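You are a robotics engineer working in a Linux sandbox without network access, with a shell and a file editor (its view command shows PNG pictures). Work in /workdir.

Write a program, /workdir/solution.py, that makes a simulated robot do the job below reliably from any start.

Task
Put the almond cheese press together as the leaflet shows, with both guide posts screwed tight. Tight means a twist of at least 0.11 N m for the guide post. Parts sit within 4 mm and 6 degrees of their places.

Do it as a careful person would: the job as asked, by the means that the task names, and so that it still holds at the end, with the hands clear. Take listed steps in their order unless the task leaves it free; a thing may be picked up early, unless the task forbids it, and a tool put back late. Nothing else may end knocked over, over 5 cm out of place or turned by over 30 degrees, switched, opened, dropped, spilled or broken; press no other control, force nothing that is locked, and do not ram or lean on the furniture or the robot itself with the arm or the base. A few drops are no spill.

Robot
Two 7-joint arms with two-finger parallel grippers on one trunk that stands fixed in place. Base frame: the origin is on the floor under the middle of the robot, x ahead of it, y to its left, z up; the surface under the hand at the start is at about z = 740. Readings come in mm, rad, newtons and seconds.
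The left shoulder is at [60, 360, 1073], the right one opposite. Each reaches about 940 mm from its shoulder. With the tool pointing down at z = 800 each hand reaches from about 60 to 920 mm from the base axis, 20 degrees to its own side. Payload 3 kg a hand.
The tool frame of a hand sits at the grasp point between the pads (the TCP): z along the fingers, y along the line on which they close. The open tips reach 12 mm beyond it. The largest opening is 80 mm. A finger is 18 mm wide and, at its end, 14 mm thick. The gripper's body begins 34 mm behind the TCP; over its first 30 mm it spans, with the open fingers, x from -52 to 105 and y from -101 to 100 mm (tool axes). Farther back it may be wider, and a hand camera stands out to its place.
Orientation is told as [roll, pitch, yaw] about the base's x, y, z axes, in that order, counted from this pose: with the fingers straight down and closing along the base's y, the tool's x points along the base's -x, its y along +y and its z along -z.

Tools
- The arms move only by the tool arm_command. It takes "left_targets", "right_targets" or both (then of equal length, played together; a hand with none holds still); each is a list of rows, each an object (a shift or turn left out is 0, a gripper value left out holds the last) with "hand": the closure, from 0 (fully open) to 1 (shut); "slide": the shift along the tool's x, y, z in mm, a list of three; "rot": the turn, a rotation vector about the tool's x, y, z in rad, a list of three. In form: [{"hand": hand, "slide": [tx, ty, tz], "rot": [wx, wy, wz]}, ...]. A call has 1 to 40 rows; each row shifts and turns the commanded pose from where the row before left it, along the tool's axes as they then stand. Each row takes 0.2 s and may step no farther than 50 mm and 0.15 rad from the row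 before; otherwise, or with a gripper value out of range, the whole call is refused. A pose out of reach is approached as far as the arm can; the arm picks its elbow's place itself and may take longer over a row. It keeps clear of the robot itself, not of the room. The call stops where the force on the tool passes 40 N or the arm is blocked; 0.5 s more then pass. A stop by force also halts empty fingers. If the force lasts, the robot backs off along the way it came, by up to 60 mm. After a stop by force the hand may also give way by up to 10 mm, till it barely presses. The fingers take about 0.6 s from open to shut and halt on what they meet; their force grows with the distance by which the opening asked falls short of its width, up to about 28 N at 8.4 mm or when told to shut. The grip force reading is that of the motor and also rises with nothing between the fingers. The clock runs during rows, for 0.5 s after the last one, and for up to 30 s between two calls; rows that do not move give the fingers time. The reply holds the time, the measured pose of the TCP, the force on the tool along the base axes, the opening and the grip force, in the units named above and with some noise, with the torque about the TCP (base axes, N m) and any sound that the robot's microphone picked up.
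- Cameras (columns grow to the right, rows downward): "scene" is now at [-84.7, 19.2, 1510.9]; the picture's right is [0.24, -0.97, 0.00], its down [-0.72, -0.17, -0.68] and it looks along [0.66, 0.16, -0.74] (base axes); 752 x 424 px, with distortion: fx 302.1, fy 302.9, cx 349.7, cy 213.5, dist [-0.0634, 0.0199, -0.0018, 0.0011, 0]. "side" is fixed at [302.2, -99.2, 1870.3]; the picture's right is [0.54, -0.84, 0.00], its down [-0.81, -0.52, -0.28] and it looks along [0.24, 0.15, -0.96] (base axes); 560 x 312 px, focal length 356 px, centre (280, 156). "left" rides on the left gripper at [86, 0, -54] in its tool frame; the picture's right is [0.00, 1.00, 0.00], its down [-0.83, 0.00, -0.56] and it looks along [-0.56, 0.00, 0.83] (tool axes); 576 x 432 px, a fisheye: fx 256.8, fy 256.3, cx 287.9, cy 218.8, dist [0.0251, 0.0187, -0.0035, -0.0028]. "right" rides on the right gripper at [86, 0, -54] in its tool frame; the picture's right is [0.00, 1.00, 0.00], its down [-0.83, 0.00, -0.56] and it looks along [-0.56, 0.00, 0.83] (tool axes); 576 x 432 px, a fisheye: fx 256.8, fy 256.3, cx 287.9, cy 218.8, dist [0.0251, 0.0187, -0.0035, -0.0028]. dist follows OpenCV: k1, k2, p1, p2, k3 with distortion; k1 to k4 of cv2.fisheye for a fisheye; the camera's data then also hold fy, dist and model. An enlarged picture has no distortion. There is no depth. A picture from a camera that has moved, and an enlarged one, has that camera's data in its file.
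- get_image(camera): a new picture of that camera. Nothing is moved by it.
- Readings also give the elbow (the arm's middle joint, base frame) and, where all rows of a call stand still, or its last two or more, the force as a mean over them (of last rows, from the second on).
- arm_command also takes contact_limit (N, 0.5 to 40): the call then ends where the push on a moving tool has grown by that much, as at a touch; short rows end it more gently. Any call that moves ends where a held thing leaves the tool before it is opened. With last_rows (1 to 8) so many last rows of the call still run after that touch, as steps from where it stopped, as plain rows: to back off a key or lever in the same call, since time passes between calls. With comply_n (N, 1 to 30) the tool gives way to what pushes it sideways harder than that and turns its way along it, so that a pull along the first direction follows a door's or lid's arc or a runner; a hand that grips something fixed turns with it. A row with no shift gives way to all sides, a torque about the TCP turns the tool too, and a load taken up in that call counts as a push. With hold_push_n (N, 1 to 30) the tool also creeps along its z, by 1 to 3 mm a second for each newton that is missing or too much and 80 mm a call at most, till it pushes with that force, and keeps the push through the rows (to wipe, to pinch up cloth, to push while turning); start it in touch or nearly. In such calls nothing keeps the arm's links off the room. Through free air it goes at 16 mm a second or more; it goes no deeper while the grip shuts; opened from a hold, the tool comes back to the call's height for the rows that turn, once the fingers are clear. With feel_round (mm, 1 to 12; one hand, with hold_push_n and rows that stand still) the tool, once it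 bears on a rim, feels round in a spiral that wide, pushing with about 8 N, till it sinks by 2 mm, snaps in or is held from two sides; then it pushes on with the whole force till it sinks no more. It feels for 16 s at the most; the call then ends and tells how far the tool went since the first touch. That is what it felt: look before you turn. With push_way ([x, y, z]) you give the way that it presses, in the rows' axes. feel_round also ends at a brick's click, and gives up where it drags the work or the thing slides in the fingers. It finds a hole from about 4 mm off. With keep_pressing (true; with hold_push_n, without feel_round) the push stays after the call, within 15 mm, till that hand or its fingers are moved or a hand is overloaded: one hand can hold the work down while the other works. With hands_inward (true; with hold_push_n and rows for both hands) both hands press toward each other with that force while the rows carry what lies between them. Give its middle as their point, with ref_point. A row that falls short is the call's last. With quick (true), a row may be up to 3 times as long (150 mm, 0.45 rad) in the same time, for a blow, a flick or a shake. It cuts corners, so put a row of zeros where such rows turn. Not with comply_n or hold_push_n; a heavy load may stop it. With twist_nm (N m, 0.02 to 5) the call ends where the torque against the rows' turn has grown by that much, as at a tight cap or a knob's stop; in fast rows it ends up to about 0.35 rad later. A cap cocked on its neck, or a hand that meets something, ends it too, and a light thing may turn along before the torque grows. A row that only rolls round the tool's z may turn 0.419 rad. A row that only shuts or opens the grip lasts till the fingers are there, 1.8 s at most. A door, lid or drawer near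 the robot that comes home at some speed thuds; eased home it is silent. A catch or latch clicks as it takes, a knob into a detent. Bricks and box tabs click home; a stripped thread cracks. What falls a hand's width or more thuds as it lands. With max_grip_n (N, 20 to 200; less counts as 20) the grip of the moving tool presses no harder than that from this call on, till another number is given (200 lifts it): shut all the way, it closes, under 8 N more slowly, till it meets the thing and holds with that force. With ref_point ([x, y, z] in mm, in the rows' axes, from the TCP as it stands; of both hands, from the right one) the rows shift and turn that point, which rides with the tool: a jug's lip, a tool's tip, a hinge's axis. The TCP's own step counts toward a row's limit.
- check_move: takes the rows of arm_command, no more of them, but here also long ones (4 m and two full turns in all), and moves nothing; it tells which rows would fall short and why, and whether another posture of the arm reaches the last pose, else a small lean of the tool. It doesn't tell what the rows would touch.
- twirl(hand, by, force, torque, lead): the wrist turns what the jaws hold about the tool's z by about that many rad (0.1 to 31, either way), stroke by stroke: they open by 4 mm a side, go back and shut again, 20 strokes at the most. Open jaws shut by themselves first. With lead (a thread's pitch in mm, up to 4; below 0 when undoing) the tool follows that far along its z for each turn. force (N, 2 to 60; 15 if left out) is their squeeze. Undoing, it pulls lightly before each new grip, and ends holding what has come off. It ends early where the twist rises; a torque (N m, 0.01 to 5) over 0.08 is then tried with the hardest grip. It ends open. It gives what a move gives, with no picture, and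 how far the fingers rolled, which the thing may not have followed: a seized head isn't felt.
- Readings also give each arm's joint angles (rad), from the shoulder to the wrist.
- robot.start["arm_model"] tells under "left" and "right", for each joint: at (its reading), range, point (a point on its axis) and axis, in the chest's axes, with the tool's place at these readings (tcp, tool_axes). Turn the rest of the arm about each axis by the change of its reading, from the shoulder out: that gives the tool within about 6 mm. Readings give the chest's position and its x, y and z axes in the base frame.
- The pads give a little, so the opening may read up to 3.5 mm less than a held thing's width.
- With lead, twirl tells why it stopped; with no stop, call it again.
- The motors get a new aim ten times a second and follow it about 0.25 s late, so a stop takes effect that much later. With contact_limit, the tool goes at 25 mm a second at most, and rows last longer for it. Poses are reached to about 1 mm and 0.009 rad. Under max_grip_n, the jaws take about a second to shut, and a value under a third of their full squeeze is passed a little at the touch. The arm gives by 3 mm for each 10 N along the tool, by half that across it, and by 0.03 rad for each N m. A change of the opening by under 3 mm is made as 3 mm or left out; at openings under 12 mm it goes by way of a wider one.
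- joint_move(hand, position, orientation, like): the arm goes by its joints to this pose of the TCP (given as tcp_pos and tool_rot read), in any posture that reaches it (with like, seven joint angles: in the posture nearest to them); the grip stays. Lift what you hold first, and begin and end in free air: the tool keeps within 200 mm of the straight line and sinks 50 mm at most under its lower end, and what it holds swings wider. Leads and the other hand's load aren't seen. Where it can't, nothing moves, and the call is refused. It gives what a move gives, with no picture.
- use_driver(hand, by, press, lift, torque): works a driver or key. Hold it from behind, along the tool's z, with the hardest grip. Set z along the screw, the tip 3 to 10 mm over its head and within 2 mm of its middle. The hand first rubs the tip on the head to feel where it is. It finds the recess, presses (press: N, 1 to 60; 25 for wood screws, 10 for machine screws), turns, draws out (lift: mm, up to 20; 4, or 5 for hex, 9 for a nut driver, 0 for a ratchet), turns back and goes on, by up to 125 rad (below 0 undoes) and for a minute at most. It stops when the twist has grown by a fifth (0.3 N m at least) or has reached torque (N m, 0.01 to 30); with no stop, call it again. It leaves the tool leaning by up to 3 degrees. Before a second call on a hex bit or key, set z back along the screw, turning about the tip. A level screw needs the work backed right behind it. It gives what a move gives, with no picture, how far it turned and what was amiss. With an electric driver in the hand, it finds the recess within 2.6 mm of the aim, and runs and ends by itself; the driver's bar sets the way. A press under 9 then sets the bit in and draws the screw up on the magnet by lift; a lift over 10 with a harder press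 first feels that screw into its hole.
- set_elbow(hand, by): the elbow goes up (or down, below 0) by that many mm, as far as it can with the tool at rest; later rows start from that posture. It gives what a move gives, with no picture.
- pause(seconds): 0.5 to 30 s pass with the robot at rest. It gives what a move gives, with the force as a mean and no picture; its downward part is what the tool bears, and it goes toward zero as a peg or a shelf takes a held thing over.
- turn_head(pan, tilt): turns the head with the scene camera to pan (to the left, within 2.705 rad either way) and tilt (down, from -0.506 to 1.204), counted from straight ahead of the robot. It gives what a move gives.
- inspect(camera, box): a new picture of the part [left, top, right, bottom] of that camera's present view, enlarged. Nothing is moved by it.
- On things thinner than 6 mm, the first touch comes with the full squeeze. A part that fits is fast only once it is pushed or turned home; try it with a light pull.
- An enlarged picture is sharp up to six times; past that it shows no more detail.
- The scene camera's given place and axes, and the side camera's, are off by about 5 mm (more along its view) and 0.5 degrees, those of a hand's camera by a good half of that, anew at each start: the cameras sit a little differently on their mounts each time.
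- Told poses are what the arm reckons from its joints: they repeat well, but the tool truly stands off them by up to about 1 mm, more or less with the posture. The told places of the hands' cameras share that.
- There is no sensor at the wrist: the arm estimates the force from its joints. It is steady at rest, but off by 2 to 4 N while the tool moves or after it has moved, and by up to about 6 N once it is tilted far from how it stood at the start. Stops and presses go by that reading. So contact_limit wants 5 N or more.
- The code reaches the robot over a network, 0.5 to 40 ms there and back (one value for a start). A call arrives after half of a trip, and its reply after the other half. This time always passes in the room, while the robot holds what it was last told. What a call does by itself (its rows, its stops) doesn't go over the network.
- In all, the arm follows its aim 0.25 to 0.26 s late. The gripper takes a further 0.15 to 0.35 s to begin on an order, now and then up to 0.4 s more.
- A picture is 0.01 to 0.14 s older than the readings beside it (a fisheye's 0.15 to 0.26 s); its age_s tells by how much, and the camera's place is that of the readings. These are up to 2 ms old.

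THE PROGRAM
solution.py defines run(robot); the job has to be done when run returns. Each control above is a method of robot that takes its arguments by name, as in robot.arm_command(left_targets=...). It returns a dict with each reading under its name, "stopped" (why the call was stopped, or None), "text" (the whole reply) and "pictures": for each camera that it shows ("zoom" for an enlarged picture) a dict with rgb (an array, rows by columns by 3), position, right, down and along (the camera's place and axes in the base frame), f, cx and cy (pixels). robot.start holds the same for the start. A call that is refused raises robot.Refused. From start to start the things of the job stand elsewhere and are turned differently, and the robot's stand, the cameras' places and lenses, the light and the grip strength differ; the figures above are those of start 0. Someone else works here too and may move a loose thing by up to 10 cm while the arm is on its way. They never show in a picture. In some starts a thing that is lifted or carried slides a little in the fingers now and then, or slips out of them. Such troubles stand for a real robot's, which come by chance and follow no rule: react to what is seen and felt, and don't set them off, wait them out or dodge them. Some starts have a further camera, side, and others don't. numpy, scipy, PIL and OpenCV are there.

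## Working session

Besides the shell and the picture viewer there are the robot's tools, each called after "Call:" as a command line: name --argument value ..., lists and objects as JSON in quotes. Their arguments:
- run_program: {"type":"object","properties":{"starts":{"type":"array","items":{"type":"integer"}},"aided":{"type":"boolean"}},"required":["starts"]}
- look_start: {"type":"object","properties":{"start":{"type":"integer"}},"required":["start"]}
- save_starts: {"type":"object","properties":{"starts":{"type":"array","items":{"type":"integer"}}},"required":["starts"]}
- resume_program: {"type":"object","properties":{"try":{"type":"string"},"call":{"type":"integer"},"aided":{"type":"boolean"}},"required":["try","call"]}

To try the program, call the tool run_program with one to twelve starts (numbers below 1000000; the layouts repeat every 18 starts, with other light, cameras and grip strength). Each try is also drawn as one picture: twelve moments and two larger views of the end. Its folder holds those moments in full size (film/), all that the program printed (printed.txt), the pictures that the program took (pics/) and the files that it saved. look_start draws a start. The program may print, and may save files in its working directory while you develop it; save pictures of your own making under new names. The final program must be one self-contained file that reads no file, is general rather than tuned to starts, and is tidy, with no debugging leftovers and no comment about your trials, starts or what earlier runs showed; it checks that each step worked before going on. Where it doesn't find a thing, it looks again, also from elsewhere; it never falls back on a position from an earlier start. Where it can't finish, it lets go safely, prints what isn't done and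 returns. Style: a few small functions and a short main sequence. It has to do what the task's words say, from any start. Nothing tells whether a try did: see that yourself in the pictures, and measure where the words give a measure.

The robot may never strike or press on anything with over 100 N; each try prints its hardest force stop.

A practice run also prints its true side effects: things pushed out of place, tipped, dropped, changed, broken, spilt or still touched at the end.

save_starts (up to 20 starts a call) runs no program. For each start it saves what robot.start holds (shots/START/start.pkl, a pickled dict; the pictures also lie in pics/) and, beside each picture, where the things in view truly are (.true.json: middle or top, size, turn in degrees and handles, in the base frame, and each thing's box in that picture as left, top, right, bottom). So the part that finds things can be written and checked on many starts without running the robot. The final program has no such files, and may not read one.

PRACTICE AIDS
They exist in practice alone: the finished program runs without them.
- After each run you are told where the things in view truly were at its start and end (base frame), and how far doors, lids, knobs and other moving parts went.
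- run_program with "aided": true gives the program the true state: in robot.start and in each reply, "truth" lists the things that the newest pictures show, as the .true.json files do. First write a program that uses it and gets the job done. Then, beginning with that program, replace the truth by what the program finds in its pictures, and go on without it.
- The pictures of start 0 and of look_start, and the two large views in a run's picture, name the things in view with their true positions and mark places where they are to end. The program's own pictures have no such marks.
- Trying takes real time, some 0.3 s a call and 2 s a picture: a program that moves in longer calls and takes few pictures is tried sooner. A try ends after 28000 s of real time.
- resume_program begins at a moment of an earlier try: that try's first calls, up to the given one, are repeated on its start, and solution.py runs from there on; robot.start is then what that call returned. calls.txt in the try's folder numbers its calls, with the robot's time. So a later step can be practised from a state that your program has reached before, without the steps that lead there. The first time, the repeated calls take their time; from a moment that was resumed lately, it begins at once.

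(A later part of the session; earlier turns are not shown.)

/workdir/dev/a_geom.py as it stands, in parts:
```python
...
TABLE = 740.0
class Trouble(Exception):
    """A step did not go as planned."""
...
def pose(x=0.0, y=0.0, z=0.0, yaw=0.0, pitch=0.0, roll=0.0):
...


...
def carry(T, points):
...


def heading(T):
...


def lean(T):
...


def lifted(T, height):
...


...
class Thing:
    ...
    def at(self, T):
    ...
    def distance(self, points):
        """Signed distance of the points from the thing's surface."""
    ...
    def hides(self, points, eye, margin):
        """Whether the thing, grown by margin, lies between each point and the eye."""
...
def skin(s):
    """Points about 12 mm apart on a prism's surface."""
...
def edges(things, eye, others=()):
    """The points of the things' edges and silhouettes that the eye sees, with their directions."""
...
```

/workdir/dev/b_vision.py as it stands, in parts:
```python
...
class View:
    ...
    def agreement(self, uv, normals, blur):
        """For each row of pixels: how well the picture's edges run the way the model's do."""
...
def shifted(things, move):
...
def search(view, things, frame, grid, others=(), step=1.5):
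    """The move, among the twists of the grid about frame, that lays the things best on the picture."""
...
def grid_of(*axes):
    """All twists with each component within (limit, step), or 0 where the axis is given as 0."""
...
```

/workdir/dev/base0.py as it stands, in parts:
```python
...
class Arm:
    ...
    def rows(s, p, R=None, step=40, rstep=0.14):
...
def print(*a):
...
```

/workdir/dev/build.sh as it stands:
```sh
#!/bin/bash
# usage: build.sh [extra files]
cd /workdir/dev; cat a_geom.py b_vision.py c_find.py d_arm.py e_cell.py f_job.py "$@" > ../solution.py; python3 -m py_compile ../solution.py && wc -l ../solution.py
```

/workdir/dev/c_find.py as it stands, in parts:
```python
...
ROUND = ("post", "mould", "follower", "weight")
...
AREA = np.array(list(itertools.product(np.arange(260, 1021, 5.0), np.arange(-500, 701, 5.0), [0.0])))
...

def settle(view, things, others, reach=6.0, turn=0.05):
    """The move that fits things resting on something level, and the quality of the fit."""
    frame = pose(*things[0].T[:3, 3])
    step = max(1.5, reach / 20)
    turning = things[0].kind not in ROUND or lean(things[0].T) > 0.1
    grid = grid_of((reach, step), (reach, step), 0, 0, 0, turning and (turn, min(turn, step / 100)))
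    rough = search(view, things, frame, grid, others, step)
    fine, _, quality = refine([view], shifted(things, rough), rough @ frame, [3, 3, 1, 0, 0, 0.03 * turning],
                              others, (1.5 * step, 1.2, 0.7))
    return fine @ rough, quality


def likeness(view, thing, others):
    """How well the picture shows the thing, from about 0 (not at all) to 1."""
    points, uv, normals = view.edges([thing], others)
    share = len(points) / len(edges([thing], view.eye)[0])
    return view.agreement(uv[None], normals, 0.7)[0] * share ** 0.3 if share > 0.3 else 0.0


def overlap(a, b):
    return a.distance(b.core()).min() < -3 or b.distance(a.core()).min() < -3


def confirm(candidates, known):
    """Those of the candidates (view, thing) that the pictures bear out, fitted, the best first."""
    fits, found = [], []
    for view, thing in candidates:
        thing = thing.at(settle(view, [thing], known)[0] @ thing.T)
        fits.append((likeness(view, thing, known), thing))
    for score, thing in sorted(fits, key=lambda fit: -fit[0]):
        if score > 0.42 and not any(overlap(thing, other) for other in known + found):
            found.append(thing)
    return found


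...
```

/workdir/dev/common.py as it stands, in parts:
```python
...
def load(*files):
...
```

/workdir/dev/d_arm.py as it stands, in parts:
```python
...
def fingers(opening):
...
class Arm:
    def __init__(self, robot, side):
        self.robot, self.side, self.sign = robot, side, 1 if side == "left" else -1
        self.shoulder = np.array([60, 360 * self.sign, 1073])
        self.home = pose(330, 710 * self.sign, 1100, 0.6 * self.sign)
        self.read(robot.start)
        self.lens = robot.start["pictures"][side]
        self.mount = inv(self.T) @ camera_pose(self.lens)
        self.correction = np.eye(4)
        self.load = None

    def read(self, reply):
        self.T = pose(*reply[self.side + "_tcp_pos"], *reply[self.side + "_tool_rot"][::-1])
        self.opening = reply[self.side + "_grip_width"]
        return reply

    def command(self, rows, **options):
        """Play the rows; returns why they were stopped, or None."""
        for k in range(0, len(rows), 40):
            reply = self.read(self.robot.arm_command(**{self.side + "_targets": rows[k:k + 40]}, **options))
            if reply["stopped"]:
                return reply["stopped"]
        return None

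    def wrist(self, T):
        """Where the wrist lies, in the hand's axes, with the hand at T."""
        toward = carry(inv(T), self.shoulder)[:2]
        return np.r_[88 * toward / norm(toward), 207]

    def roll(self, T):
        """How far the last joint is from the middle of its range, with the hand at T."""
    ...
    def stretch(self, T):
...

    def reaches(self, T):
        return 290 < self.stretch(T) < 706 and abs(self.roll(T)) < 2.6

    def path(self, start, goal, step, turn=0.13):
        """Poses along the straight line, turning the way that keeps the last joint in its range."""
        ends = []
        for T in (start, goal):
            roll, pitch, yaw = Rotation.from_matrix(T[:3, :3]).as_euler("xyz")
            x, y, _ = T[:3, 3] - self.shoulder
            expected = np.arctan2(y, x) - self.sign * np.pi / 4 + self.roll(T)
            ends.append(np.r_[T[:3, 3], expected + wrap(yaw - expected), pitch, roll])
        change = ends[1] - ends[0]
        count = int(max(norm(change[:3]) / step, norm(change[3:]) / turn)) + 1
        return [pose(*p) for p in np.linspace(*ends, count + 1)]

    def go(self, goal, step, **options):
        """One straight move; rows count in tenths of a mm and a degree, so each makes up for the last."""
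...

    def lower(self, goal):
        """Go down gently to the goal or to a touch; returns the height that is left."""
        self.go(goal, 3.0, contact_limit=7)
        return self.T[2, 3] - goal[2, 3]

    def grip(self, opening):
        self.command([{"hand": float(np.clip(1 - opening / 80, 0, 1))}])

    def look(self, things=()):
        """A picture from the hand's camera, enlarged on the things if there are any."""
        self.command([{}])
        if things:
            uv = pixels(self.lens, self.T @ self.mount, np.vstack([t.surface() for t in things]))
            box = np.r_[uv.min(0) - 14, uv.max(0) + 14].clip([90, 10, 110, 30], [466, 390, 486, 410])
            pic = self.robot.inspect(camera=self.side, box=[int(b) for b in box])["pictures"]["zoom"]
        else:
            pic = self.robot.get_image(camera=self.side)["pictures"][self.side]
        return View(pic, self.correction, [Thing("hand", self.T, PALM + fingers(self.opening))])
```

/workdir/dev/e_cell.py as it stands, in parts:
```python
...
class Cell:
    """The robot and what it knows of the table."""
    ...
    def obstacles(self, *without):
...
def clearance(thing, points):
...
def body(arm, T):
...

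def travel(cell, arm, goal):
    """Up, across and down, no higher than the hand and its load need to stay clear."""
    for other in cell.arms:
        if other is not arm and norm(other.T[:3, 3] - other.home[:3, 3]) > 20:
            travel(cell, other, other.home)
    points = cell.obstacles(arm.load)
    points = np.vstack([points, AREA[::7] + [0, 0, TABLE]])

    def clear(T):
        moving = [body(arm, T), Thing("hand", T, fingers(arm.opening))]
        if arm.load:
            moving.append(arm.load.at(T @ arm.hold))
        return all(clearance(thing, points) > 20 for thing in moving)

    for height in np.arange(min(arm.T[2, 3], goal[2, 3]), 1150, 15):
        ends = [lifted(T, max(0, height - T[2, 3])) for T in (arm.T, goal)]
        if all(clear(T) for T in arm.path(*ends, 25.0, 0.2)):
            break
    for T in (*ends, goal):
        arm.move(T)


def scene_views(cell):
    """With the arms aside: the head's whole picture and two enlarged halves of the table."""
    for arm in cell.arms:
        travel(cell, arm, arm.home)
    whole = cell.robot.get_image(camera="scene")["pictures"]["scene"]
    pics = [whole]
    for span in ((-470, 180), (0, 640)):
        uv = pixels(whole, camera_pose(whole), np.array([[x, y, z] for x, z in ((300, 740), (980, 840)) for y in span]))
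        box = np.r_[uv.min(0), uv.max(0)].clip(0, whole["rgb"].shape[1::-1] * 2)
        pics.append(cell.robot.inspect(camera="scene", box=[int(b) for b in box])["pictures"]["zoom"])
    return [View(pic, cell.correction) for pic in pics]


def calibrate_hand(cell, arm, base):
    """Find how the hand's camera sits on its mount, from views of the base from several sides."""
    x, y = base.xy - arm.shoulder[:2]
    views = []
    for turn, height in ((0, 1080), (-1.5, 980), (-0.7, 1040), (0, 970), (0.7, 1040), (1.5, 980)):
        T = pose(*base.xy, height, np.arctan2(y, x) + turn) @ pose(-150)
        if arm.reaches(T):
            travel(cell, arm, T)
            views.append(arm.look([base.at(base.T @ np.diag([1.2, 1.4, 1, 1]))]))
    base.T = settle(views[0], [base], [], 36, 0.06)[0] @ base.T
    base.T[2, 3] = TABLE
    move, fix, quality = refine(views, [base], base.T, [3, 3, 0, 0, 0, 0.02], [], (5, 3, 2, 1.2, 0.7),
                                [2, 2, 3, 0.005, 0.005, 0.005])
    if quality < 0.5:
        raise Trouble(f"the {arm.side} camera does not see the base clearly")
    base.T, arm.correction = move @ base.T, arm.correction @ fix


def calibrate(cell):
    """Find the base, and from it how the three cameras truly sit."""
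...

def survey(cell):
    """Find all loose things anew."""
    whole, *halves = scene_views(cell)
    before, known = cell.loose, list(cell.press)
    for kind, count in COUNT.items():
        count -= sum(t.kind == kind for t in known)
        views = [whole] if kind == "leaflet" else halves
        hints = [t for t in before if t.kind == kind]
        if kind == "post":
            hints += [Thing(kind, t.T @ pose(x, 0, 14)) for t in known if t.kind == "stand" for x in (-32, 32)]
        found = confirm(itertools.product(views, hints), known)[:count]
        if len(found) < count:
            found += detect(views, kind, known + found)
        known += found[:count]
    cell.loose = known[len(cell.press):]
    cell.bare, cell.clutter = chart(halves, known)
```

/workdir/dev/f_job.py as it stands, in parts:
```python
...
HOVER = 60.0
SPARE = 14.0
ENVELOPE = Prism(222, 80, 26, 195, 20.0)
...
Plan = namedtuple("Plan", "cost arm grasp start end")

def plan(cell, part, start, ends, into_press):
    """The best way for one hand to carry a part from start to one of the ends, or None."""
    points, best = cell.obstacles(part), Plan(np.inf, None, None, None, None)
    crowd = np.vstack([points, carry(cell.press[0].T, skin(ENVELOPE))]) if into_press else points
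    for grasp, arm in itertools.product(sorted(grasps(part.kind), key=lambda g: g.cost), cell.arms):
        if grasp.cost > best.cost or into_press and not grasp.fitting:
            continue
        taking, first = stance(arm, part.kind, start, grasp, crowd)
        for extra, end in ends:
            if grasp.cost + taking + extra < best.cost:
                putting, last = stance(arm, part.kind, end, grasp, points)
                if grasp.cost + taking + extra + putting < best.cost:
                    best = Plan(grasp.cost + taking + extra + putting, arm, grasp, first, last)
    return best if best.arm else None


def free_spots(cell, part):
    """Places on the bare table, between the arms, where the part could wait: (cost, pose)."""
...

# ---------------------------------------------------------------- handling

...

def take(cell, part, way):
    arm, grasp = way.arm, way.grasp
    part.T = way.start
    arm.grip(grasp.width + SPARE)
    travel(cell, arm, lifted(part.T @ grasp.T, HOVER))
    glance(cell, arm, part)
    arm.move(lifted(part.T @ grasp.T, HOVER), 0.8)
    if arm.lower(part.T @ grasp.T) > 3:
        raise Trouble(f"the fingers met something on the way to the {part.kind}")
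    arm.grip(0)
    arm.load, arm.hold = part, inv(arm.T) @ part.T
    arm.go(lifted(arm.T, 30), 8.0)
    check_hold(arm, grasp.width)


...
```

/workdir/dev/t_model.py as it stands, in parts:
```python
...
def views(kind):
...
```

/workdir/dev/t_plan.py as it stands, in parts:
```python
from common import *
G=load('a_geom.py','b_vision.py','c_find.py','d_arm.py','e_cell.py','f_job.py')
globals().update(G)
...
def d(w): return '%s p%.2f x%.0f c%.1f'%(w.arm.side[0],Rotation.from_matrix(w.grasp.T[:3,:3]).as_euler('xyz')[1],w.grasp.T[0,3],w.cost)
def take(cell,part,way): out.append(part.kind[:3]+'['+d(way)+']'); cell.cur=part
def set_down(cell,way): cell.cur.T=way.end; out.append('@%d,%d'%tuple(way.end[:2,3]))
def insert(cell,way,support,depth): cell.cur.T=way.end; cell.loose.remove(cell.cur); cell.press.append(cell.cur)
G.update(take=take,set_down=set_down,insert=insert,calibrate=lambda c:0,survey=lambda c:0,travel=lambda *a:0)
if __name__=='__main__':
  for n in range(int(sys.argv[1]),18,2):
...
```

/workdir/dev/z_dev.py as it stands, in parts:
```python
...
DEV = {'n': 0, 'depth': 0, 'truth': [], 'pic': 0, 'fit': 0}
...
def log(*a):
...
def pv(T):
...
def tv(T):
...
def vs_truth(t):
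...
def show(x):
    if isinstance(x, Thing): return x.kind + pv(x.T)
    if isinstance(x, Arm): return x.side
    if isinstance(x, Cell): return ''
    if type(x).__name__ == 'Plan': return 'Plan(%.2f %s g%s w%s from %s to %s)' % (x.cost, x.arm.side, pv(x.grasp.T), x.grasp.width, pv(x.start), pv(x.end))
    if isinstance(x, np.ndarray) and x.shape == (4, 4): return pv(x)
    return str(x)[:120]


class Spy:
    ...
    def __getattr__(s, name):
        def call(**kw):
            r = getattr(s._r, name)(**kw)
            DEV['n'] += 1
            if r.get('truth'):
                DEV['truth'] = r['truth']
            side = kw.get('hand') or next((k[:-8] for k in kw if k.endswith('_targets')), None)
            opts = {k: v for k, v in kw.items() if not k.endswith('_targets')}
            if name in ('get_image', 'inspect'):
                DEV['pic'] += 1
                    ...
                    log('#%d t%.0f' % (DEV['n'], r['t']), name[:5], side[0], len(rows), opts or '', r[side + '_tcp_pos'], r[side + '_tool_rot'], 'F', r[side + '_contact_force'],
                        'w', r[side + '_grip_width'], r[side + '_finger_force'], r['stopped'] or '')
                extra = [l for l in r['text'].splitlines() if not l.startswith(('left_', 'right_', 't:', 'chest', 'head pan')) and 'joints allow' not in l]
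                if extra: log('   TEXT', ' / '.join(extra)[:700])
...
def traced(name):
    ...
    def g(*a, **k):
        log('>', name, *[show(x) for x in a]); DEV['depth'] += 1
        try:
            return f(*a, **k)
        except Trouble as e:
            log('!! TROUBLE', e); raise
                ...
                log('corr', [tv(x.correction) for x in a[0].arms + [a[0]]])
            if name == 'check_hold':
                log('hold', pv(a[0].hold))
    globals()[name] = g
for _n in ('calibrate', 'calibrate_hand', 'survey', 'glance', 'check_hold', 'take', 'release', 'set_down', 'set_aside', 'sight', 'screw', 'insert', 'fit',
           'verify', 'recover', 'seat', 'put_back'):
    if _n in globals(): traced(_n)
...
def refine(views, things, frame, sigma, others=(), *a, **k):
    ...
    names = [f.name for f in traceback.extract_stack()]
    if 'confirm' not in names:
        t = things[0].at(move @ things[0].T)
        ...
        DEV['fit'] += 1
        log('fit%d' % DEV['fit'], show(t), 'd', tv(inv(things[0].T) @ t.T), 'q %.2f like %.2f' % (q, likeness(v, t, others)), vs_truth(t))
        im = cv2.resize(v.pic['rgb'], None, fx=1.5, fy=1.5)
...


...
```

```bash
cd /workdir/dev; mkdir -p old; cp *.py old/; python3 - <<'E'
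s=open('c_find.py').read()
a=s.index('def settle('); b=s.index('def overlap(')
s=s[:a]+'''def settle(view, things, others, reach=6.0, turn=0.05):
    """The level move that fits resting things to the picture."""
    frame = pose(*things[0].T[:3, 3])
    step = max(1.5, reach / 20)
    turning = len(things) > 1 or things[0].kind not in ROUND or lean(things[0].T) > 0.1
    grid = grid_of((reach, step), (reach, step), 0, 0, 0, turning and (turn, min(turn, step / 100)))
    rough = search(view, things, frame, grid, others, step)
    fine = refine([view], shifted(things, rough), rough @ frame, [3, 3, 1, 0, 0, 0.03 * turning],
                  others, (1.5 * step, 1.2, 0.7))[0]
    return lifted(fine @ rough, -fine[2, 3])


def in_sight(view, things, others):
    """The share of the things' edges that nothing else hides."""
    return len(view.edges(things, others)[0]) / len(edges(things, view.eye)[0])


def likeness(view, things, others):
    """How well the picture shows the things, from about 0 (not at all) to 1."""
    _, uv, normals = view.edges(things, others)
    share = in_sight(view, things, others)
    return view.agreement(uv[None], normals, 0.7)[0] * share ** 0.3 if share > 0.2 else 0.0


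def follow(view, things, others, reach, turn=0.05):
    """The move to where the picture shows the resting things, or None if it doesn't show them."""
    move = settle(view, things, others, reach, turn)
    return move if likeness(view, shifted(things, move), others) > 0.35 else None


'''+s[b:]
s=s.replace("settle(view, [thing], known)[0] @","settle(view, [thing], known) @").replace("likeness(view, thing, known)","likeness(view, [thing], known)")
open('c_find.py','w').write(s)

s=open('d_arm.py').read()
s=s.replace('''        self.load = None

''','''        self.load = self.hold = None

''')
a=s.index('    def command('); b=s.index('    def wrist(')
s=s[:a]+'''    def call(self, control, **arguments):
        """Use one of the robot's controls; returns why it was stopped, or None."""
        try:
            return self.read(getattr(self.robot, control)(**arguments))["stopped"]
        except self.robot.Refused as refusal:
            raise Trouble(f"the {self.side} arm refused: {refusal}") from None

    def command(self, rows, **options):
        for k in range(0, len(rows), 40):
            stopped = self.call("arm_command", **{self.side + "_targets": rows[k:k + 40]}, **options)
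            if stopped:
                return stopped
        return None

'''+s[b:]
a=s.index('    def reaches('); b=s.index('    def path(')
s=s[:a]+'''    def bend(self, T):
        """How far the hand at T is bent from the forearm with the elbow up: (sideways, inward)."""
        x, y, z = carry(T, self.wrist(T)) - self.shoulder
        span = norm([x, y, z])
        dip = np.arccos(min(1, (span ** 2 + 47600) / (786 * span))) + 0.21 - np.arcsin(z / span)
        return T[:3, 2] @ pose(yaw=np.arctan2(y, x), pitch=dip)[:3, 1:3]

    def reaches(self, T):
        sideways, inward = self.bend(T)
        return (290 < self.stretch(T) < 706 and abs(self.roll(T)) < 2.6
                and inward > (0.12 if abs(sideways) > 0.1 else -0.3))

'''+s[b:]
s=s.replace('''    def lower(self, goal):
        """Go down gently to the goal or to a touch; returns the height that is left."""
        self.go(goal, 3.0, contact_limit=7)
        return self.T[2, 3] - goal[2, 3]
''','''    def lower(self, goal):
        """Go down gently to the goal or to a touch."""
        self.go(goal, 3.0, contact_limit=7)

    def aim(self, T):
        """The pose that brings the load's foot to T with the hand turned as it now is."""
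        return pose(*(T - self.T @ self.hold)[:3, 3]) @ self.T
''')
s=s.replace('''        self.opening = reply[self.side + "_grip_width"]
''','''        self.opening = reply[self.side + "_grip_width"]
        if self.load:
            self.load.T = self.T @ self.hold
''').replace('''        self.read(robot.start)
''','''        self.load = self.hold = self.way = None
        self.read(robot.start)
''').replace('''        self.correction = np.eye(4)
        self.load = self.hold = None
''','''        self.correction = np.eye(4)
''')
s=s.replace('''            box = np.r_[uv.min(0) - 14, uv.max(0) + 14]''','''            box = np.r_[uv.min(0) - margin, uv.max(0) + margin]''').replace("def look(self, things=()):","def look(self, things=(), margin=16):")
open('d_arm.py','w').write(s)

s=open('e_cell.py').read()
a=s.index('def travel('); b=s.index('def scene_views(')
s=s[:a]+'''def routes(arm, goal):
    """Ways up, across and down to the goal, the lowest first: direct, or turning with a level hand."""
    for height in np.arange(min(arm.T[2, 3], goal[2, 3]), 1151, 15):
        ends = [lifted(T, max(0, height - T[2, 3])) for T in (arm.T, goal)]
        yield ends
        if max(map(lean, ends)) > 0.1:
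            yield [ends[0], *(pose(520, 150 * arm.sign, T[2, 3], heading(T)) for T in ends), ends[1]]


def travel(cell, arm, goal):
    """Go to the goal no higher than the hand and its load need to stay clear, the other arm aside."""
    for other in cell.arms:
        if other is not arm and norm(other.T[:3, 3] - other.home[:3, 3]) > 20:
            travel(cell, other, other.home)
    points = np.vstack([cell.obstacles(arm.load), AREA[::7] + [0, 0, TABLE]])

    def clear(T):
        moving = [body(arm, T), Thing("hand", T, fingers(arm.opening))]
        if arm.load:
            moving.append(arm.load.at(T @ arm.hold))
        return all(clearance(thing, points) > 20 for thing in moving)

    def passable(stops, *tests):
        poses = [T for a, b in zip(stops, stops[1:]) for T in arm.path(a, b, 25.0, 0.2)]
        return all(test(T) for test in tests for T in poses)

    for tests in ((arm.reaches, clear), (clear,)):
        for stops in routes(arm, goal):
            if passable(stops, *tests):
                for T in (*stops, goal):
                    arm.move(T)
                return
    raise Trouble(f"the {arm.side} hand has no free way")


'''+s[b:]
s=s.replace("settle(views[0], [base], [], 36, 0.06)[0] @","settle(views[0], [base], [], 36, 0.06) @")
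s=s.replace('''def survey(cell):
    """Find all loose things anew."""
    whole, *halves = scene_views(cell)
''','''def move_press(cell, move):
    for thing in cell.press:
        thing.T = move @ thing.T


def find_press(cell, views):
    """Follow the press, which may have been pushed aside."""
    view = max(views, key=lambda v: in_sight(v, cell.press, []))
    wide = settle(view, cell.press, [], 120, 0.6)
    moves = [settle(view, shifted(cell.press, move), [], 9, 0.06) @ move for move in (np.eye(4), wide)]
    score, move = max(((likeness(view, shifted(cell.press, m), []), m) for m in moves), key=lambda fit: fit[0])
    if score < 0.3:
        raise Trouble("the press is not to be seen")
    move_press(cell, move)


def survey(cell):
    """Find the press and all loose things anew."""
    whole, *halves = scene_views(cell)
    find_press(cell, halves)
''')
open('e_cell.py','w').write(s)

s=open('f_job.py').read()
s=s[:s.index('# ---------------------------------------------------------------- handling')]
s=s.replace('''def plan(cell, part, start, ends, into_press):
    """The best way for one hand to carry a part from start to one of the ends, or None."""
    points, best = cell.obstacles(part), Plan(np.inf, None, None, None, None)
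    crowd = np.vstack([points, carry(cell.press[0].T, skin(ENVELOPE))]) if into_press else points
''','''def plan(cell, part, start, ends, into_press, later=False):
    """The best way for one hand to carry a part from start to one of the ends (cost, pose), or None.

    With later, the part is to be taken when the press has grown to its full height.
    """
    points, best = cell.obstacles(part), Plan(np.inf, None, None, None, None)
    crowd = np.vstack([points, carry(cell.press[0].T, skin(ENVELOPE))]) if later else points
''')
open('f_plan.py','w').write(s)
E
rm f_job.py
cat > g_job.py <<'E'
# ---------------------------------------------------------------- handling

def glance(cell, arm, part):
    """From above a part: bring it and its neighbours up to date, or find that one has gone."""
    view = arm.look()
    for thing in cell.loose:
        others = cell.others(thing)
        if thing.kind != "leaflet" and thing.distance(part.T[None, :3, 3]) < 200:
            move = follow(view, [thing], others, 12)
            if move is not None:
                thing.T = move @ thing.T
            elif thing is part:
                raise Trouble(f"the {part.kind} is not where it was")
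    move = follow(arm.look([part]), [part], cell.others(part), 3)
    if move is not None:
        part.T = move @ part.T


def check_hold(arm):
    """Make sure that the load is in the fingers, and find how it sits there."""
    part = arm.load
    view = arm.look([part], 24)
    if arm.opening > arm.way.grasp.width - 5:
        yaw = 0.01 * (part.kind not in ROUND)
        held = refine([view], [part], arm.T, [1, 1, 1, 0.002, 0.002, yaw], [], (1.5, 1.0, 0.7))[0]
        slid = search(view, [part], arm.T, grid_of((7.5, 1.5), 0, (10.5, 1.5), 0, (0.21, 0.015), 0))
        slid = refine([view], shifted([part], slid), arm.T, [2, 1, 2, 0.005, 0.02, yaw], [], (1.5, 1.0, 0.7))[0] @ slid
        scores = [likeness(view, shifted([part], move), []) for move in (held, slid)]
        if max(scores) > 0.3:
            part.T = (slid if scores[1] > scores[0] + 0.05 else held) @ part.T
            arm.hold = inv(arm.T) @ part.T
            return
    raise Trouble(f"the {part.kind} is not in the fingers as it was")


def take(cell, part, way):
    arm, grasp = way.arm, way.grasp
    part.T = way.start
    arm.grip(grasp.width + SPARE)
    travel(cell, arm, lifted(part.T @ grasp.T, HOVER))
    glance(cell, arm, part)
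    goal = part.T @ grasp.T
    arm.move(lifted(goal, HOVER), 1.5)
    arm.lower(goal)
    if arm.T[2, 3] > goal[2, 3] + 3:
        raise Trouble(f"the fingers met something on the way to the {part.kind}")
    arm.grip(0)
    x, _, z = (inv(arm.T) @ goal)[:3, 3]
    arm.load, arm.hold, arm.way = part, pose(x, 0, z) @ inv(grasp.T), way._replace(start=part.T)
    if arm.go(lifted(arm.T, 30), 8.0):
        raise Trouble(f"the {part.kind} did not come up")
    check_hold(arm)


def bring_down(arm, end, depth):
    """Lower the load from depth above the pose end till it touches; returns how high it then is."""
    arm.move(lifted(end @ inv(arm.hold), depth + 14), 1.5)
    arm.go(arm.aim(lifted(end, depth + 4)), 4.0)
    arm.lower(arm.aim(lifted(end, -6)))
    return arm.load.T[2, 3] - end[2, 3]


def release(arm):
    arm.load = None
    arm.grip(arm.way.grasp.width + SPARE)
    arm.move(lifted(arm.T, HOVER))


def set_down(cell, arm, end):
    part, depth = arm.load, 14 * (arm.load.kind == "post")
    travel(cell, arm, lifted(end @ inv(arm.hold), depth + 25))
    check_hold(arm)
    if bring_down(arm, end, depth) > 5:
        raise Trouble(f"the {part.kind} met something on the way down")
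    release(arm)
    part.T = end
    glance(cell, arm, part)


def set_aside(cell, part, slot):
    """Bring a part to a free spot from where it can be fitted."""
    spots = [(cost + way.cost, T) for cost, T in free_spots(cell, part)
             if (way := plan(cell, part, T, [(0, slot)], True, later=True))]
    way = plan(cell, part, part.T, spots, False)
    if not way:
        raise Trouble(f"no hand can get at the {part.kind}")
    take(cell, part, way)
    set_down(cell, way.arm, way.end)


def free_hands(cell):
    """Put back what a hand still holds, and draw the hands up."""
    for arm in cell.arms:
        arm.command([{}])
        if arm.load and arm.opening > max(1, arm.way.grasp.width - 5):
            set_down(cell, arm, arm.way.start)
        elif arm.way:
            release(arm)
        arm.way = None


def persist(cell, action, *arguments):
    """Try an action till it works, freeing the hands and looking round after each failure."""
    for attempt in range(6):
        try:
            if attempt:
                free_hands(cell)
                survey(cell)
            return action(cell, *arguments)
        except Trouble as trouble:
            print(f"Setback: {trouble}.")
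    raise Trouble("the setbacks did not end")


# ---------------------------------------------------------------- the press

# For each part: what carries it, how high its place is on that, and how far it sinks in on the way there.
Seat = namedtuple("Seat", "support height depth")
SEATS = {"post": Seat("base", 26, 13), "tray": Seat("base", 26, 5), "mould": Seat("tray", 4, 20),
         "follower": Seat("mould", 4, 51), "board": Seat("base", 109, 86), "weight": Seat("board", 16, 26),
         "bar": Seat("base", 177, 18)}
THREAD = 5.0


def slot_of(cell, kind, x):
    """The pose in which a part belongs, x along the press, and the things that guide it there."""
    base, seat = cell.press[0], SEATS[kind]
    target = carry(base.T, np.array([x, 0, 0]))[:2]
    support = min((t for t in cell.press if t.kind == seat.support), key=lambda t: norm(t.xy - target))
    guides = [t for t in cell.press if t.kind == "post"] if kind in ("board", "bar") else [support]
    return support.T @ pose(x * (kind != "follower"), 0, seat.height), guides


def sight(cell, arm, guides, above):
    """With an empty hand: the move that fits the guides best, which the whole press follows."""
    arm.grip(80)
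    travel(cell, arm, above)
    rough = follow(arm.look(), cell.press, cell.loose, 30, 0.15)
    if rough is None:
        raise Trouble("the press is not where it was")
    move_press(cell, rough)
    fine = follow(arm.look(guides), guides, cell.others(*guides), 3, 0.015)
    return rough if fine is None else fine @ rough


def seated(cell, arm, part, end):
    """Whether the hand's camera shows the part in its place."""
    part, others = part.at(end), cell.others(part)
    view = arm.look([part], 24)
    rough = search(view, [part], end, grid_of((6, 1.5), (6, 1.5), (6, 1.5), 0, 0, 0), others)
    fine = refine([view], shifted([part], rough), end, [2, 2, 2, 0.02, 0.02, 0.02], others)[0]
    part.T = fine @ rough @ end
    return (likeness(view, [part], others) > 0.3 and norm(part.xy - end[:2, 3]) < 3.5
            and abs(part.T[2, 3] - end[2, 3]) < 3.5 and lean(part.T) < 0.06)


def insert(cell, arm, end):
    """Lower the load into its place, measuring it anew each time it won't go home."""
    part, seat = arm.load, SEATS[arm.load.kind]
    travel(cell, arm, lifted(end @ inv(arm.hold), seat.depth + 25))
    for _ in range(3):
        check_hold(arm)
        if abs(bring_down(arm, end, seat.depth) - THREAD * (part.kind == "post")) < 2.5:
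            return release(arm)
        arm.go(lifted(arm.T, end[2, 3] + seat.depth + 25 - part.T[2, 3]), 6.0)
    raise Trouble(f"the {part.kind} does not go home")


def nearest(cell, kind, slot):
    parts = [t for t in cell.loose if t.kind == kind]
    if not parts:
        raise Trouble(f"no {kind} is to be seen")
    return min(parts, key=lambda t: norm(t.xy - slot[:2, 3]))


def make_room(cell, kind):
    """Move a long part now if the finished press would stand in the way of taking it."""
    slot = slot_of(cell, kind, 0)[0]
    part = nearest(cell, kind, slot)
    if not plan(cell, part, part.T, [(0, slot)], True, later=True):
        set_aside(cell, part, slot)


def fit(cell, kind, x):
    slot, guides = slot_of(cell, kind, x)
    part = nearest(cell, kind, slot)
    way = plan(cell, part, part.T, [(0, slot)], True)
    if not way:
        set_aside(cell, part, slot)
        way = plan(cell, part, part.T, [(0, slot)], True)
        if not way:
            raise Trouble(f"no hand can fit the {kind}")
    above = lifted(way.end @ way.grasp.T, SEATS[kind].depth + 25 if kind in ("board", "bar") else 25)
    move = sight(cell, way.arm, guides, above)
    take(cell, part, way)
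    insert(cell, way.arm, move @ way.end)
    if not seated(cell, way.arm, part, move @ lifted(way.end, THREAD * (kind == "post"))):
        raise Trouble(f"the {kind} does not sit right")
    part.T = slot_of(cell, kind, x)[0] if kind == "post" else move @ slot
    cell.loose.remove(part)
    cell.press.append(part)


def screw(cell):
    """Turn the post that was fitted last till it is tight."""
    post = cell.press[-1]
    way = plan(cell, post, post.T, [(0, post.T)], True)
    if not way:
        raise Trouble("no hand can get at the post")
    arm, grasp = way.arm, way.grasp
    post.T = lifted(way.start, THREAD)
    try:
        move = sight(cell, arm, [post], lifted(post.T @ grasp.T, HOVER))
        arm.way = way
        arm.grip(grasp.width + SPARE)
        goal = move @ lifted(way.start, THREAD) @ grasp.T
        arm.move(lifted(goal, 40), 1.5)
        arm.lower(goal)
    finally:
        post.T = lifted(post.T, -THREAD)
    for _ in range(4):
        stopped = arm.call("twirl", hand=arm.side, by=30, force=20, torque=0.18, lead=1.25)
        if stopped:
            break
    release(arm)
    if not stopped or "torque asked" not in stopped:
        raise Trouble("the post did not come tight")


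def run(robot):
    cell = Cell(robot)
    calibrate(cell)
    survey(cell)
    for kind in ("board", "bar"):
        persist(cell, make_room, kind)
    for x in (100, -100):
        persist(cell, fit, "post", x)
        persist(cell, screw)
    for kind, x in (("tray", 0), ("mould", 38), ("mould", -38), ("follower", 38), ("follower", -38),
                    ("board", 0), ("weight", 48), ("weight", -48), ("bar", 0)):
        persist(cell, fit, kind, x)
    for arm in cell.arms:
        travel(cell, arm, arm.home)


E
sed -i 's/f_job.py/f_plan.py g_job.py/' build.sh
python3 - <<'E'
s=open('/workdir/dev/z_dev.py').read()
s=s.replace("likeness(v, t, others)","likeness(v, shifted(things, move), others)")
s=s.replace("'verify', 'recover', 'seat', 'put_back'","'seated', 'bring_down', 'free_hands', 'find_press', 'make_room'")
s=s.replace('''            return f(*a, **k)
''','''            r = f(*a, **k)
            if name in ('seated', 'bring_down'): log('=', name, r)
            return r
''')
s=s.replace("if name == 'check_hold':\n                log('hold', pv(a[0].hold))","if name == 'check_hold':\n                log('hold', a[0].load.kind, tv(a[0].hold @ a[0].way.grasp.T), vs_truth(a[0].load))")
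s=s.replace("if 'confirm' not in names:","if 'confirm' not in names and not ('glance' in names and views[0].pic.get('model') and things[0] is not DEV.get('part') and norm(things[0].xy - DEV['part'].xy) > 20):")
s=s.replace("        log('>', name,","        if name == 'glance': DEV['part'] = a[2]\n        log('>', name,")
s=s.replace("r['stopped'] or '')","(r['stopped'] or '')[:90])")
s=s.replace("and 'joints allow' not in l]","and 'joints allow' not in l and 'force on the tool changed' not in l]")
s=s.replace("    if isinstance(x, np.ndarray) and","    if isinstance(x, list): return ' '.join(show(y) for y in x)\n    if isinstance(x, np.ndarray) and")
open('/workdir/dev/z_dev.py','w').write(s)
s=open('/workdir/dev/t_plan.py').read()
s=s.replace("'f_job.py'","'f_plan.py','g_job.py'")
a=s.index('def take('); b=s.index("if __name__")
s=s[:a]+'''def take(cell,part,way): out.append(part.kind[:3]+'['+d(way)+']'); cell.cur=part
def set_down(cell,arm,end): cell.cur.T=end; out.append('@%d,%d'%tuple(end[:2,3]))
def persist(cell,f,*a): return f(cell,*a)
G.update(take=take,set_down=set_down,insert=lambda *a:0,seated=lambda *a:1,sight=lambda *a:np.eye(4),screw=lambda *a:0,persist=persist,calibrate=lambda c:0,survey=lambda c:0,travel=lambda *a:0)
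'''+s[b:]
open('/workdir/dev/t_plan.py','w').write(s)
E
./build.sh z_dev.py; (python3 t_plan.py 0 > /tmp/p0 &  python3 t_plan.py 1 > /tmp/p1; wait); cat /tmp/p0 /tmp/p1 | sort -n
```

```text
1223 ../solution.py
0 2s boa[l p0.00 x0 c2.1] @350,-175 pos[l p0.00 x0 c0.0] pos[l p0.00 x0 c0.0] tra[l p0.00 x0 c2.0] mou[r p0.00 x0 c2.5] mou[r p-0.15 x0 c2.5] fol[r p0.00 x0 c1.8] fol[l p0.00 x0 c1.9] boa[l p0.00 x24 c2.8] wei[r p0.00 x0 c1.5] wei[r p-0.30 x0 c4.3] bar[r p0.00 x0 c0.0]
1 6s boa[l p0.00 x48 c2.9] @350,75 pos[l p0.00 x0 c0.0] pos[l p0.00 x0 c0.0] tra[l p0.00 x0 c1.8] mou[r p0.00 x0 c2.5] mou[l p0.00 x0 c2.5] fol[r p0.00 x0 c1.9] fol[r p0.75 x0 c9.3] @550,-100 fol[l p0.00 x0 c1.9] boa[l p0.00 x24 c2.8] wei[r p0.00 x0 c1.5] wei[l p0.00 x0 c1.5] bar[l p0.00 x0 c0.0]
2 1s boa[l p-0.15 x48 c3.6] @425,250 pos[l p0.00 x0 c0.0] pos[l p0.00 x0 c0.0] tra[l p0.00 x0 c1.8] mou[r p0.00 x0 c2.5] mou[r p-0.15 x0 c2.8] fol[r p0.00 x0 c1.9] fol[r p-0.15 x0 c3.0] boa[l p0.00 x24 c2.8] wei[r p0.30 x0 c3.8] wei[r p-0.15 x0 c4.0] bar[l p0.00 x0 c0.0]
3 2s boa[r p-0.15 x48 c3.8] @350,250 bar[r p0.00 x0 c5.4] @350,-50 pos[l p0.00 x0 c0.0] pos[l p0.00 x0 c0.0] tra[l p0.00 x0 c1.8] mou[r p0.00 x0 c2.5] mou[l p0.00 x0 c2.5] fol[r p0.00 x0 c1.9] fol[r p-0.30 x0 c4.3] boa[r p0.00 x24 c2.8] wei[r p0.00 x0 c1.5] wei[r p0.00 x0 c2.9] bar[r p0.00 x0 c0.0]
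4 2s boa[l p0.00 x48 c2.2] @350,-200 pos[l p0.00 x0 c0.0] pos[l p0.00 x0 c0.0] tra[l p0.00 x0 c1.8] mou[l p0.00 x0 c2.7] mou[l p0.00 x0 c2.5] fol[l p0.00 x0 c2.3] fol[r p0.30 x0 c4.2] boa[l p0.00 x24 c2.9] wei[r p0.00 x0 c1.9] wei[l p0.00 x0 c1.5] bar[l p0.00 x0 c0.1]
5 2s boa[r p0.00 x48 c2.1] @400,225 bar[r p0.00 x30 c7.1] @500,75 pos[l p0.00 x0 c0.0] pos[l p0.00 x0 c0.0] tra[l p0.00 x0 c1.8] mou[r p0.15 x0 c2.5] mou[l p0.00 x0 c2.5] fol[r p0.00 x0 c1.9] fol[r p0.00 x0 c2.4] boa[r p0.00 x24 c2.8] wei[r p0.00 x0 c2.9] wei[r p0.00 x0 c2.9] bar[r p0.00 x0 c2.4]
6 1s boa[l p-0.15 x48 c3.8] @350,25 bar[l p0.00 x0 c2.0] @550,325 pos[l p0.00 x0 c0.2] pos[l p0.00 x0 c0.0] tra[r p0.00 x0 c2.5] mou[r p0.00 x0 c2.5] mou[l p0.00 x0 c2.5] fol[r p0.00 x0 c1.9] fol[r p-0.30 x0 c4.6] boa[l p0.00 x24 c2.8] wei[r p0.00 x0 c1.5] wei[r p-0.15 x0 c3.8] bar[l p0.00 x0 c0.0]
7 8s boa[l p0.30 x48 c4.6] @425,50 pos[l p0.00 x0 c0.0] pos[l p0.00 x0 c0.0] tra[l p0.00 x0 c1.9] mou[l p-0.15 x0 c3.7] mou[l p-0.15 x0 c3.1] fol[r p0.75 x0 c9.8] @525,225 fol[l p0.00 x0 c2.3] fol[l p0.00 x0 c1.9] boa[l p0.00 x24 c2.8] wei[r p0.00 x0 c2.8] @450,50 wei[l p0.00 x0 c2.1] wei[r p0.00 x0 c2.0] @450,50 wei[l p0.00 x0 c1.5] bar[l p0.00 x0 c0.1]
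8 2s boa[l p0.00 x48 c1.8] @375,-100 pos[l p0.00 x0 c0.1] pos[l p0.00 x0 c0.0] tra[l p0.00 x0 c2.0] mou[r p0.00 x0 c2.5] mou[r p0.00 x0 c2.6] fol[r p0.00 x0 c1.9] fol[r p-0.30 x0 c4.1] boa[r p0.00 x24 c2.8] wei[r p0.00 x0 c1.5] wei[r p0.00 x0 c2.9] bar[l p0.00 x0 c0.2]
9 2s boa[l p0.00 x0 c1.4] @475,-150 bar[l p0.30 x60 c8.2] @350,-150 pos[l p0.00 x0 c0.0] pos[l p0.00 x0 c0.0] tra[l p0.00 x0 c1.9] mou[r p0.15 x0 c2.8] mou[r p-0.30 x0 c4.4] fol[r p0.00 x0 c2.1] fol[l p0.00 x0 c2.0] boa[l p0.00 x24 c2.8] wei[r p0.00 x0 c1.5] wei[l p0.00 x0 c1.5] bar[l p0.00 x0 c0.0]
10 2s boa[l p0.00 x48 c4.7] @525,0 pos[l p0.00 x0 c0.0] pos[l p0.00 x0 c0.0] tra[l p0.00 x0 c1.8] mou[l p-0.15 x0 c2.5] mou[l p0.00 x0 c2.5] fol[r p0.30 x0 c3.8] fol[r p-0.15 x0 c3.7] boa[l p0.00 x24 c3.6] wei[r p0.00 x0 c1.5] wei[l p0.30 x0 c3.7] bar[l p0.00 x0 c0.0]
11 2s boa[l p-0.15 x48 c3.6] @400,-125 bar[r p0.00 x0 c3.3] @350,200 pos[l p0.00 x0 c0.0] pos[l p0.00 x0 c0.0] tra[l p0.00 x0 c1.8] mou[r p0.15 x0 c2.6] mou[r p-0.15 x0 c3.2] fol[r p0.00 x0 c2.0] fol[l p0.00 x0 c1.9] boa[l p0.00 x24 c2.8] wei[r p0.00 x0 c1.5] wei[r p-0.30 x0 c4.2] bar[r p-0.15 x0 c1.4]
12 2s boa[l p0.00 x48 c2.5] @375,75 bar[l p0.00 x60 c6.5] @425,-125 pos[l p0.00 x0 c0.0] pos[l p0.00 x0 c0.0] tra[l p0.00 x0 c2.0] mou[l p-0.15 x0 c2.5] mou[l p-0.15 x0 c3.1] fol[r p0.00 x0 c2.2] fol[r p-0.30 x0 c3.7] boa[l p0.00 x24 c2.8] wei[r p0.00 x0 c1.6] wei[r p-0.30 x0 c4.2] bar[l p0.00 x0 c0.1]
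13 3s boa[l p0.00 x48 c2.0] @375,25 pos[l p0.00 x0 c0.0] pos[l p0.00 x0 c0.0] tra[l p0.00 x0 c1.9] mou[l p0.00 x0 c2.5] mou[l p0.00 x0 c2.5] fol[l p0.00 x0 c2.3] fol[r p-0.30 x0 c4.6] boa[l p0.00 x24 c2.8] wei[r p-0.15 x0 c3.2] wei[r p0.60 x0 c7.3] @475,0 wei[l p0.00 x0 c1.5] bar[l p0.00 x0 c0.0]
14 4s boa[l p-0.15 x48 c3.7] @450,-200 pos[l p0.00 x0 c0.0] pos[l p0.00 x0 c0.0] tra[l p0.00 x0 c1.8] mou[l p0.00 x0 c2.6] mou[l p0.00 x0 c2.5] fol[l p0.00 x0 c2.3] fol[l p0.30 x0 c3.5] boa[l p0.00 x24 c2.8] wei[r p-0.15 x0 c3.6] wei[r p0.60 x0 c7.4] @500,50 wei[l p0.00 x0 c1.5] bar[l p0.00 x0 c0.1]
15 6s boa[l p0.00 x48 c2.5] @350,-100 pos[l p0.00 x0 c0.0] pos[l p0.00 x0 c0.0] tra[l p0.00 x0 c2.0] mou[l p0.00 x0 c2.5] mou[l p0.15 x0 c2.7] fol[l p0.00 x0 c2.3] fol[r p0.00 x0 c2.5] @550,-25 fol[l p0.00 x0 c1.9] boa[l p0.00 x24 c2.8] wei[r p-0.15 x0 c4.1] wei[r p0.00 x0 c2.8] @550,-25 wei[l p0.00 x0 c1.5] bar[l p0.00 x0 c0.1]
16 6s boa[l p0.00 x0 c1.4] @450,-75 pos[l p0.00 x0 c0.1] pos[l p0.00 x0 c0.0] tra[l p0.00 x0 c1.9] mou[l p0.15 x0 c2.9] mou[r p-0.30 x0 c6.7] @425,300 mou[l p0.15 x0 c2.5] fol[l p0.00 x0 c2.3] fol[r p-0.30 x0 c5.0] @375,50 fol[l p0.00 x0 c1.9] boa[l p0.00 x24 c2.9] wei[r p0.00 x0 c2.3] wei[l p0.00 x0 c2.5] bar[l p0.00 x0 c0.2]
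17 2s boa[l p0.00 x48 c1.9] @375,-100 pos[l p0.00 x0 c0.0] pos[l p0.00 x0 c0.0] tra[l p0.00 x0 c2.0] mou[l p0.00 x0 c2.5] mou[l p-0.15 x0 c3.2] fol[r p0.00 x0 c1.9] fol[l p0.00 x0 c1.9] boa[l p0.00 x24 c2.8] wei[r p-0.15 x0 c3.4] wei[l p0.30 x0 c4.0] bar[l p0.00 x0 c0.2]
```

```bash
cd /workdir/dev; python3 - <<'E'
s=open('g_job.py').read()
a=s.index('def sight('); b=s.index('def seated(')
s=s[:a]+'''def track_press(cell, arm):
    """Follow the press in the hand's wide view; returns how it has moved."""
    move = follow(arm.look(), cell.press, cell.loose, 30, 0.15)
    if move is None:
        raise Trouble("the press is not where it was")
    move_press(cell, move)
    return move


def sight(cell, way, guides, height):
    """Measure the guides with the empty hand that high over the way's end; returns how they have moved."""
    way.arm.grip(way.grasp.width + SPARE)
    travel(cell, way.arm, lifted(way.end @ way.grasp.T, height))
    rough = track_press(cell, way.arm)
    fine = follow(way.arm.look(guides), guides, cell.others(*guides), 3, 0.015)
    return rough if fine is None else fine @ rough


'''+s[b:]
a=s.index('    above = lifted(way.end @ way.grasp.T'); b=s.index('def run(')
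s=s[:a]+'''    move = sight(cell, way, guides, 25 + SEATS[kind].depth * (kind in ("board", "bar")))
    take(cell, part, way)
    insert(cell, way.arm, move @ way.end)
    if not seated(cell, way.arm, part, move @ way.end):
        raise Trouble(f"the {kind} does not sit right")
    part.T = move @ slot
    cell.loose.remove(part)
    cell.press.append(part)


def screw(cell, x):
    """Turn the post that was fitted last till it is down and tight."""
    post = cell.press[-1]
    way = plan(cell, post, post.T, [(0, post.T)], True)
    if not way:
        raise Trouble("no hand can get at the post")
    arm, goal = way.arm, sight(cell, way, [post], HOVER) @ way.end @ way.grasp.T
    arm.way = way
    arm.move(lifted(goal, HOVER), 1.5)
    arm.lower(goal)
    for _ in range(4):
        stopped = arm.call("twirl", hand=arm.side, by=30, force=20, torque=0.18, lead=1.25)
        if stopped:
            break
    release(arm)
    post.T = lifted(slot_of(cell, "post", x)[0], -THREAD)
    track_press(cell, arm)
    if "torque asked" not in (stopped or "") or not seated(cell, arm, post, post.T):
        raise Trouble("the post is not down and tight")


'''+s[b:]
s=s.replace("persist(cell, screw)","persist(cell, screw, x)")
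s=s.replace('Seat("base", 26, 13)','Seat("base", 26 + THREAD, 8)').replace("THREAD = 5.0\n","").replace("# For each part: what carries it","THREAD = 5.0\n# For each part: what carries it")
s=s.replace('''abs(bring_down(arm, end, seat.depth) - THREAD * (part.kind == "post")) < 2.5''','abs(bring_down(arm, end, seat.depth)) < 2.5')
s=s.replace('''    arm.load = None
    arm.grip(arm.way.grasp.width + SPARE)
    arm.move(lifted(arm.T, HOVER))
''','''    arm.load = None
    arm.grip(arm.way.grasp.width + SPARE)
    arm.way = None
    arm.move(lifted(arm.T, HOVER))
''').replace('''            release(arm)
        arm.way = None
''','''            release(arm)
''').replace('''    arm.move(lifted(goal, HOVER), 1.5)
    arm.lower(goal)
    if arm.T''','''    arm.way = way._replace(start=part.T)
    arm.move(lifted(goal, HOVER), 1.5)
    arm.lower(goal)
    if arm.T''').replace("arm.load, arm.hold, arm.way = part, pose(x, 0, z) @ inv(grasp.T), way._replace(start=part.T)","arm.load, arm.hold = part, pose(x, 0, z) @ inv(grasp.T)")
open('g_job.py','w').write(s)
E
./build.sh z_dev.py; python3 -m pyflakes ../solution.py 2>/dev/null | head; sed -i 's/sight=lambda \*a:np.eye(4)/sight=lambda *a:np.eye(4)/' t_plan.py; timeout 20 python3 t_plan.py 0 | head -2; python3 t_det.py 0 2>&1 | tail -12 | cut -c1-250
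```

```text
1224 ../solution.py
0 2s boa[l p0.00 x0 c2.1] @350,-175 pos[l p0.00 x0 c0.0] pos[l p0.00 x0 c0.0] tra[l p0.00 x0 c2.0] mou[r p0.15 x0 c2.5] mou[r p-0.15 x0 c2.5] fol[r p0.00 x0 c2.2] fol[l p0.00 x0 c2.3] boa[l p0.00 x24 c2.8] wei[r p0.00 x0 c1.6] wei[r p-0.30 x0 c4.4] bar[r p0.00 x0 c0.0]
2 2s boa[l p-0.15 x48 c3.6] @425,250 pos[l p0.00 x0 c0.0] pos[l p0.00 x0 c0.0] tra[l p0.00 x0 c1.8] mou[l p-0.15 x0 c2.5] mou[r p-0.15 x0 c2.8] fol[r p0.00 x0 c2.2] fol[r p-0.15 x0 c3.1] boa[l p0.00 x24 c2.9] wei[r p0.30 x0 c4.2] wei[r p-0.15 x0 c4.2] bar[l p0.00 x0 c0.0]
Traceback (most recent call last):
  File "/workdir/dev/t_det.py", line 20, in <module>
    s+=' %s%.2f/%.0f'%('' if i<c else 'x',max(likeness(v,g,known) for v in vs),norm(e-off) if off is not None else 0)
                                          ~~~^^^^^^^^^^^^^^^^^^^^^^^^^^^^^^^^^
  File "/workdir/dev/t_det.py", line 20, in <genexpr>
    s+=' %s%.2f/%.0f'%('' if i<c else 'x',max(likeness(v,g,known) for v in vs),norm(e-off) if off is not None else 0)
                                              ~~~~~~~~^^^^^^^^^^^
  File "<string>", line 443, in likeness
  File "<string>", line 274, in edges
  File "<string>", line 188, in edges
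TypeError: 'Thing' object is not iterableTraceback (most recent call last):
  File "/workdir/dev/t_plan.py", line 31, in <module>
    print(n,'%.0fs'%(time.time()-t0),' '.join(out),flush=True)
    ~~~~~^^^^^^^^^^^^^^^^^^^^^^^^^^^^^^^^^^^^^^^^^^^^^^^^^^^^^
BrokenPipeError: [Errno 32] Broken pipe
Exception ignored on flushing sys.stdout:
BrokenPipeError: [Errno 32] Broken pipe
```

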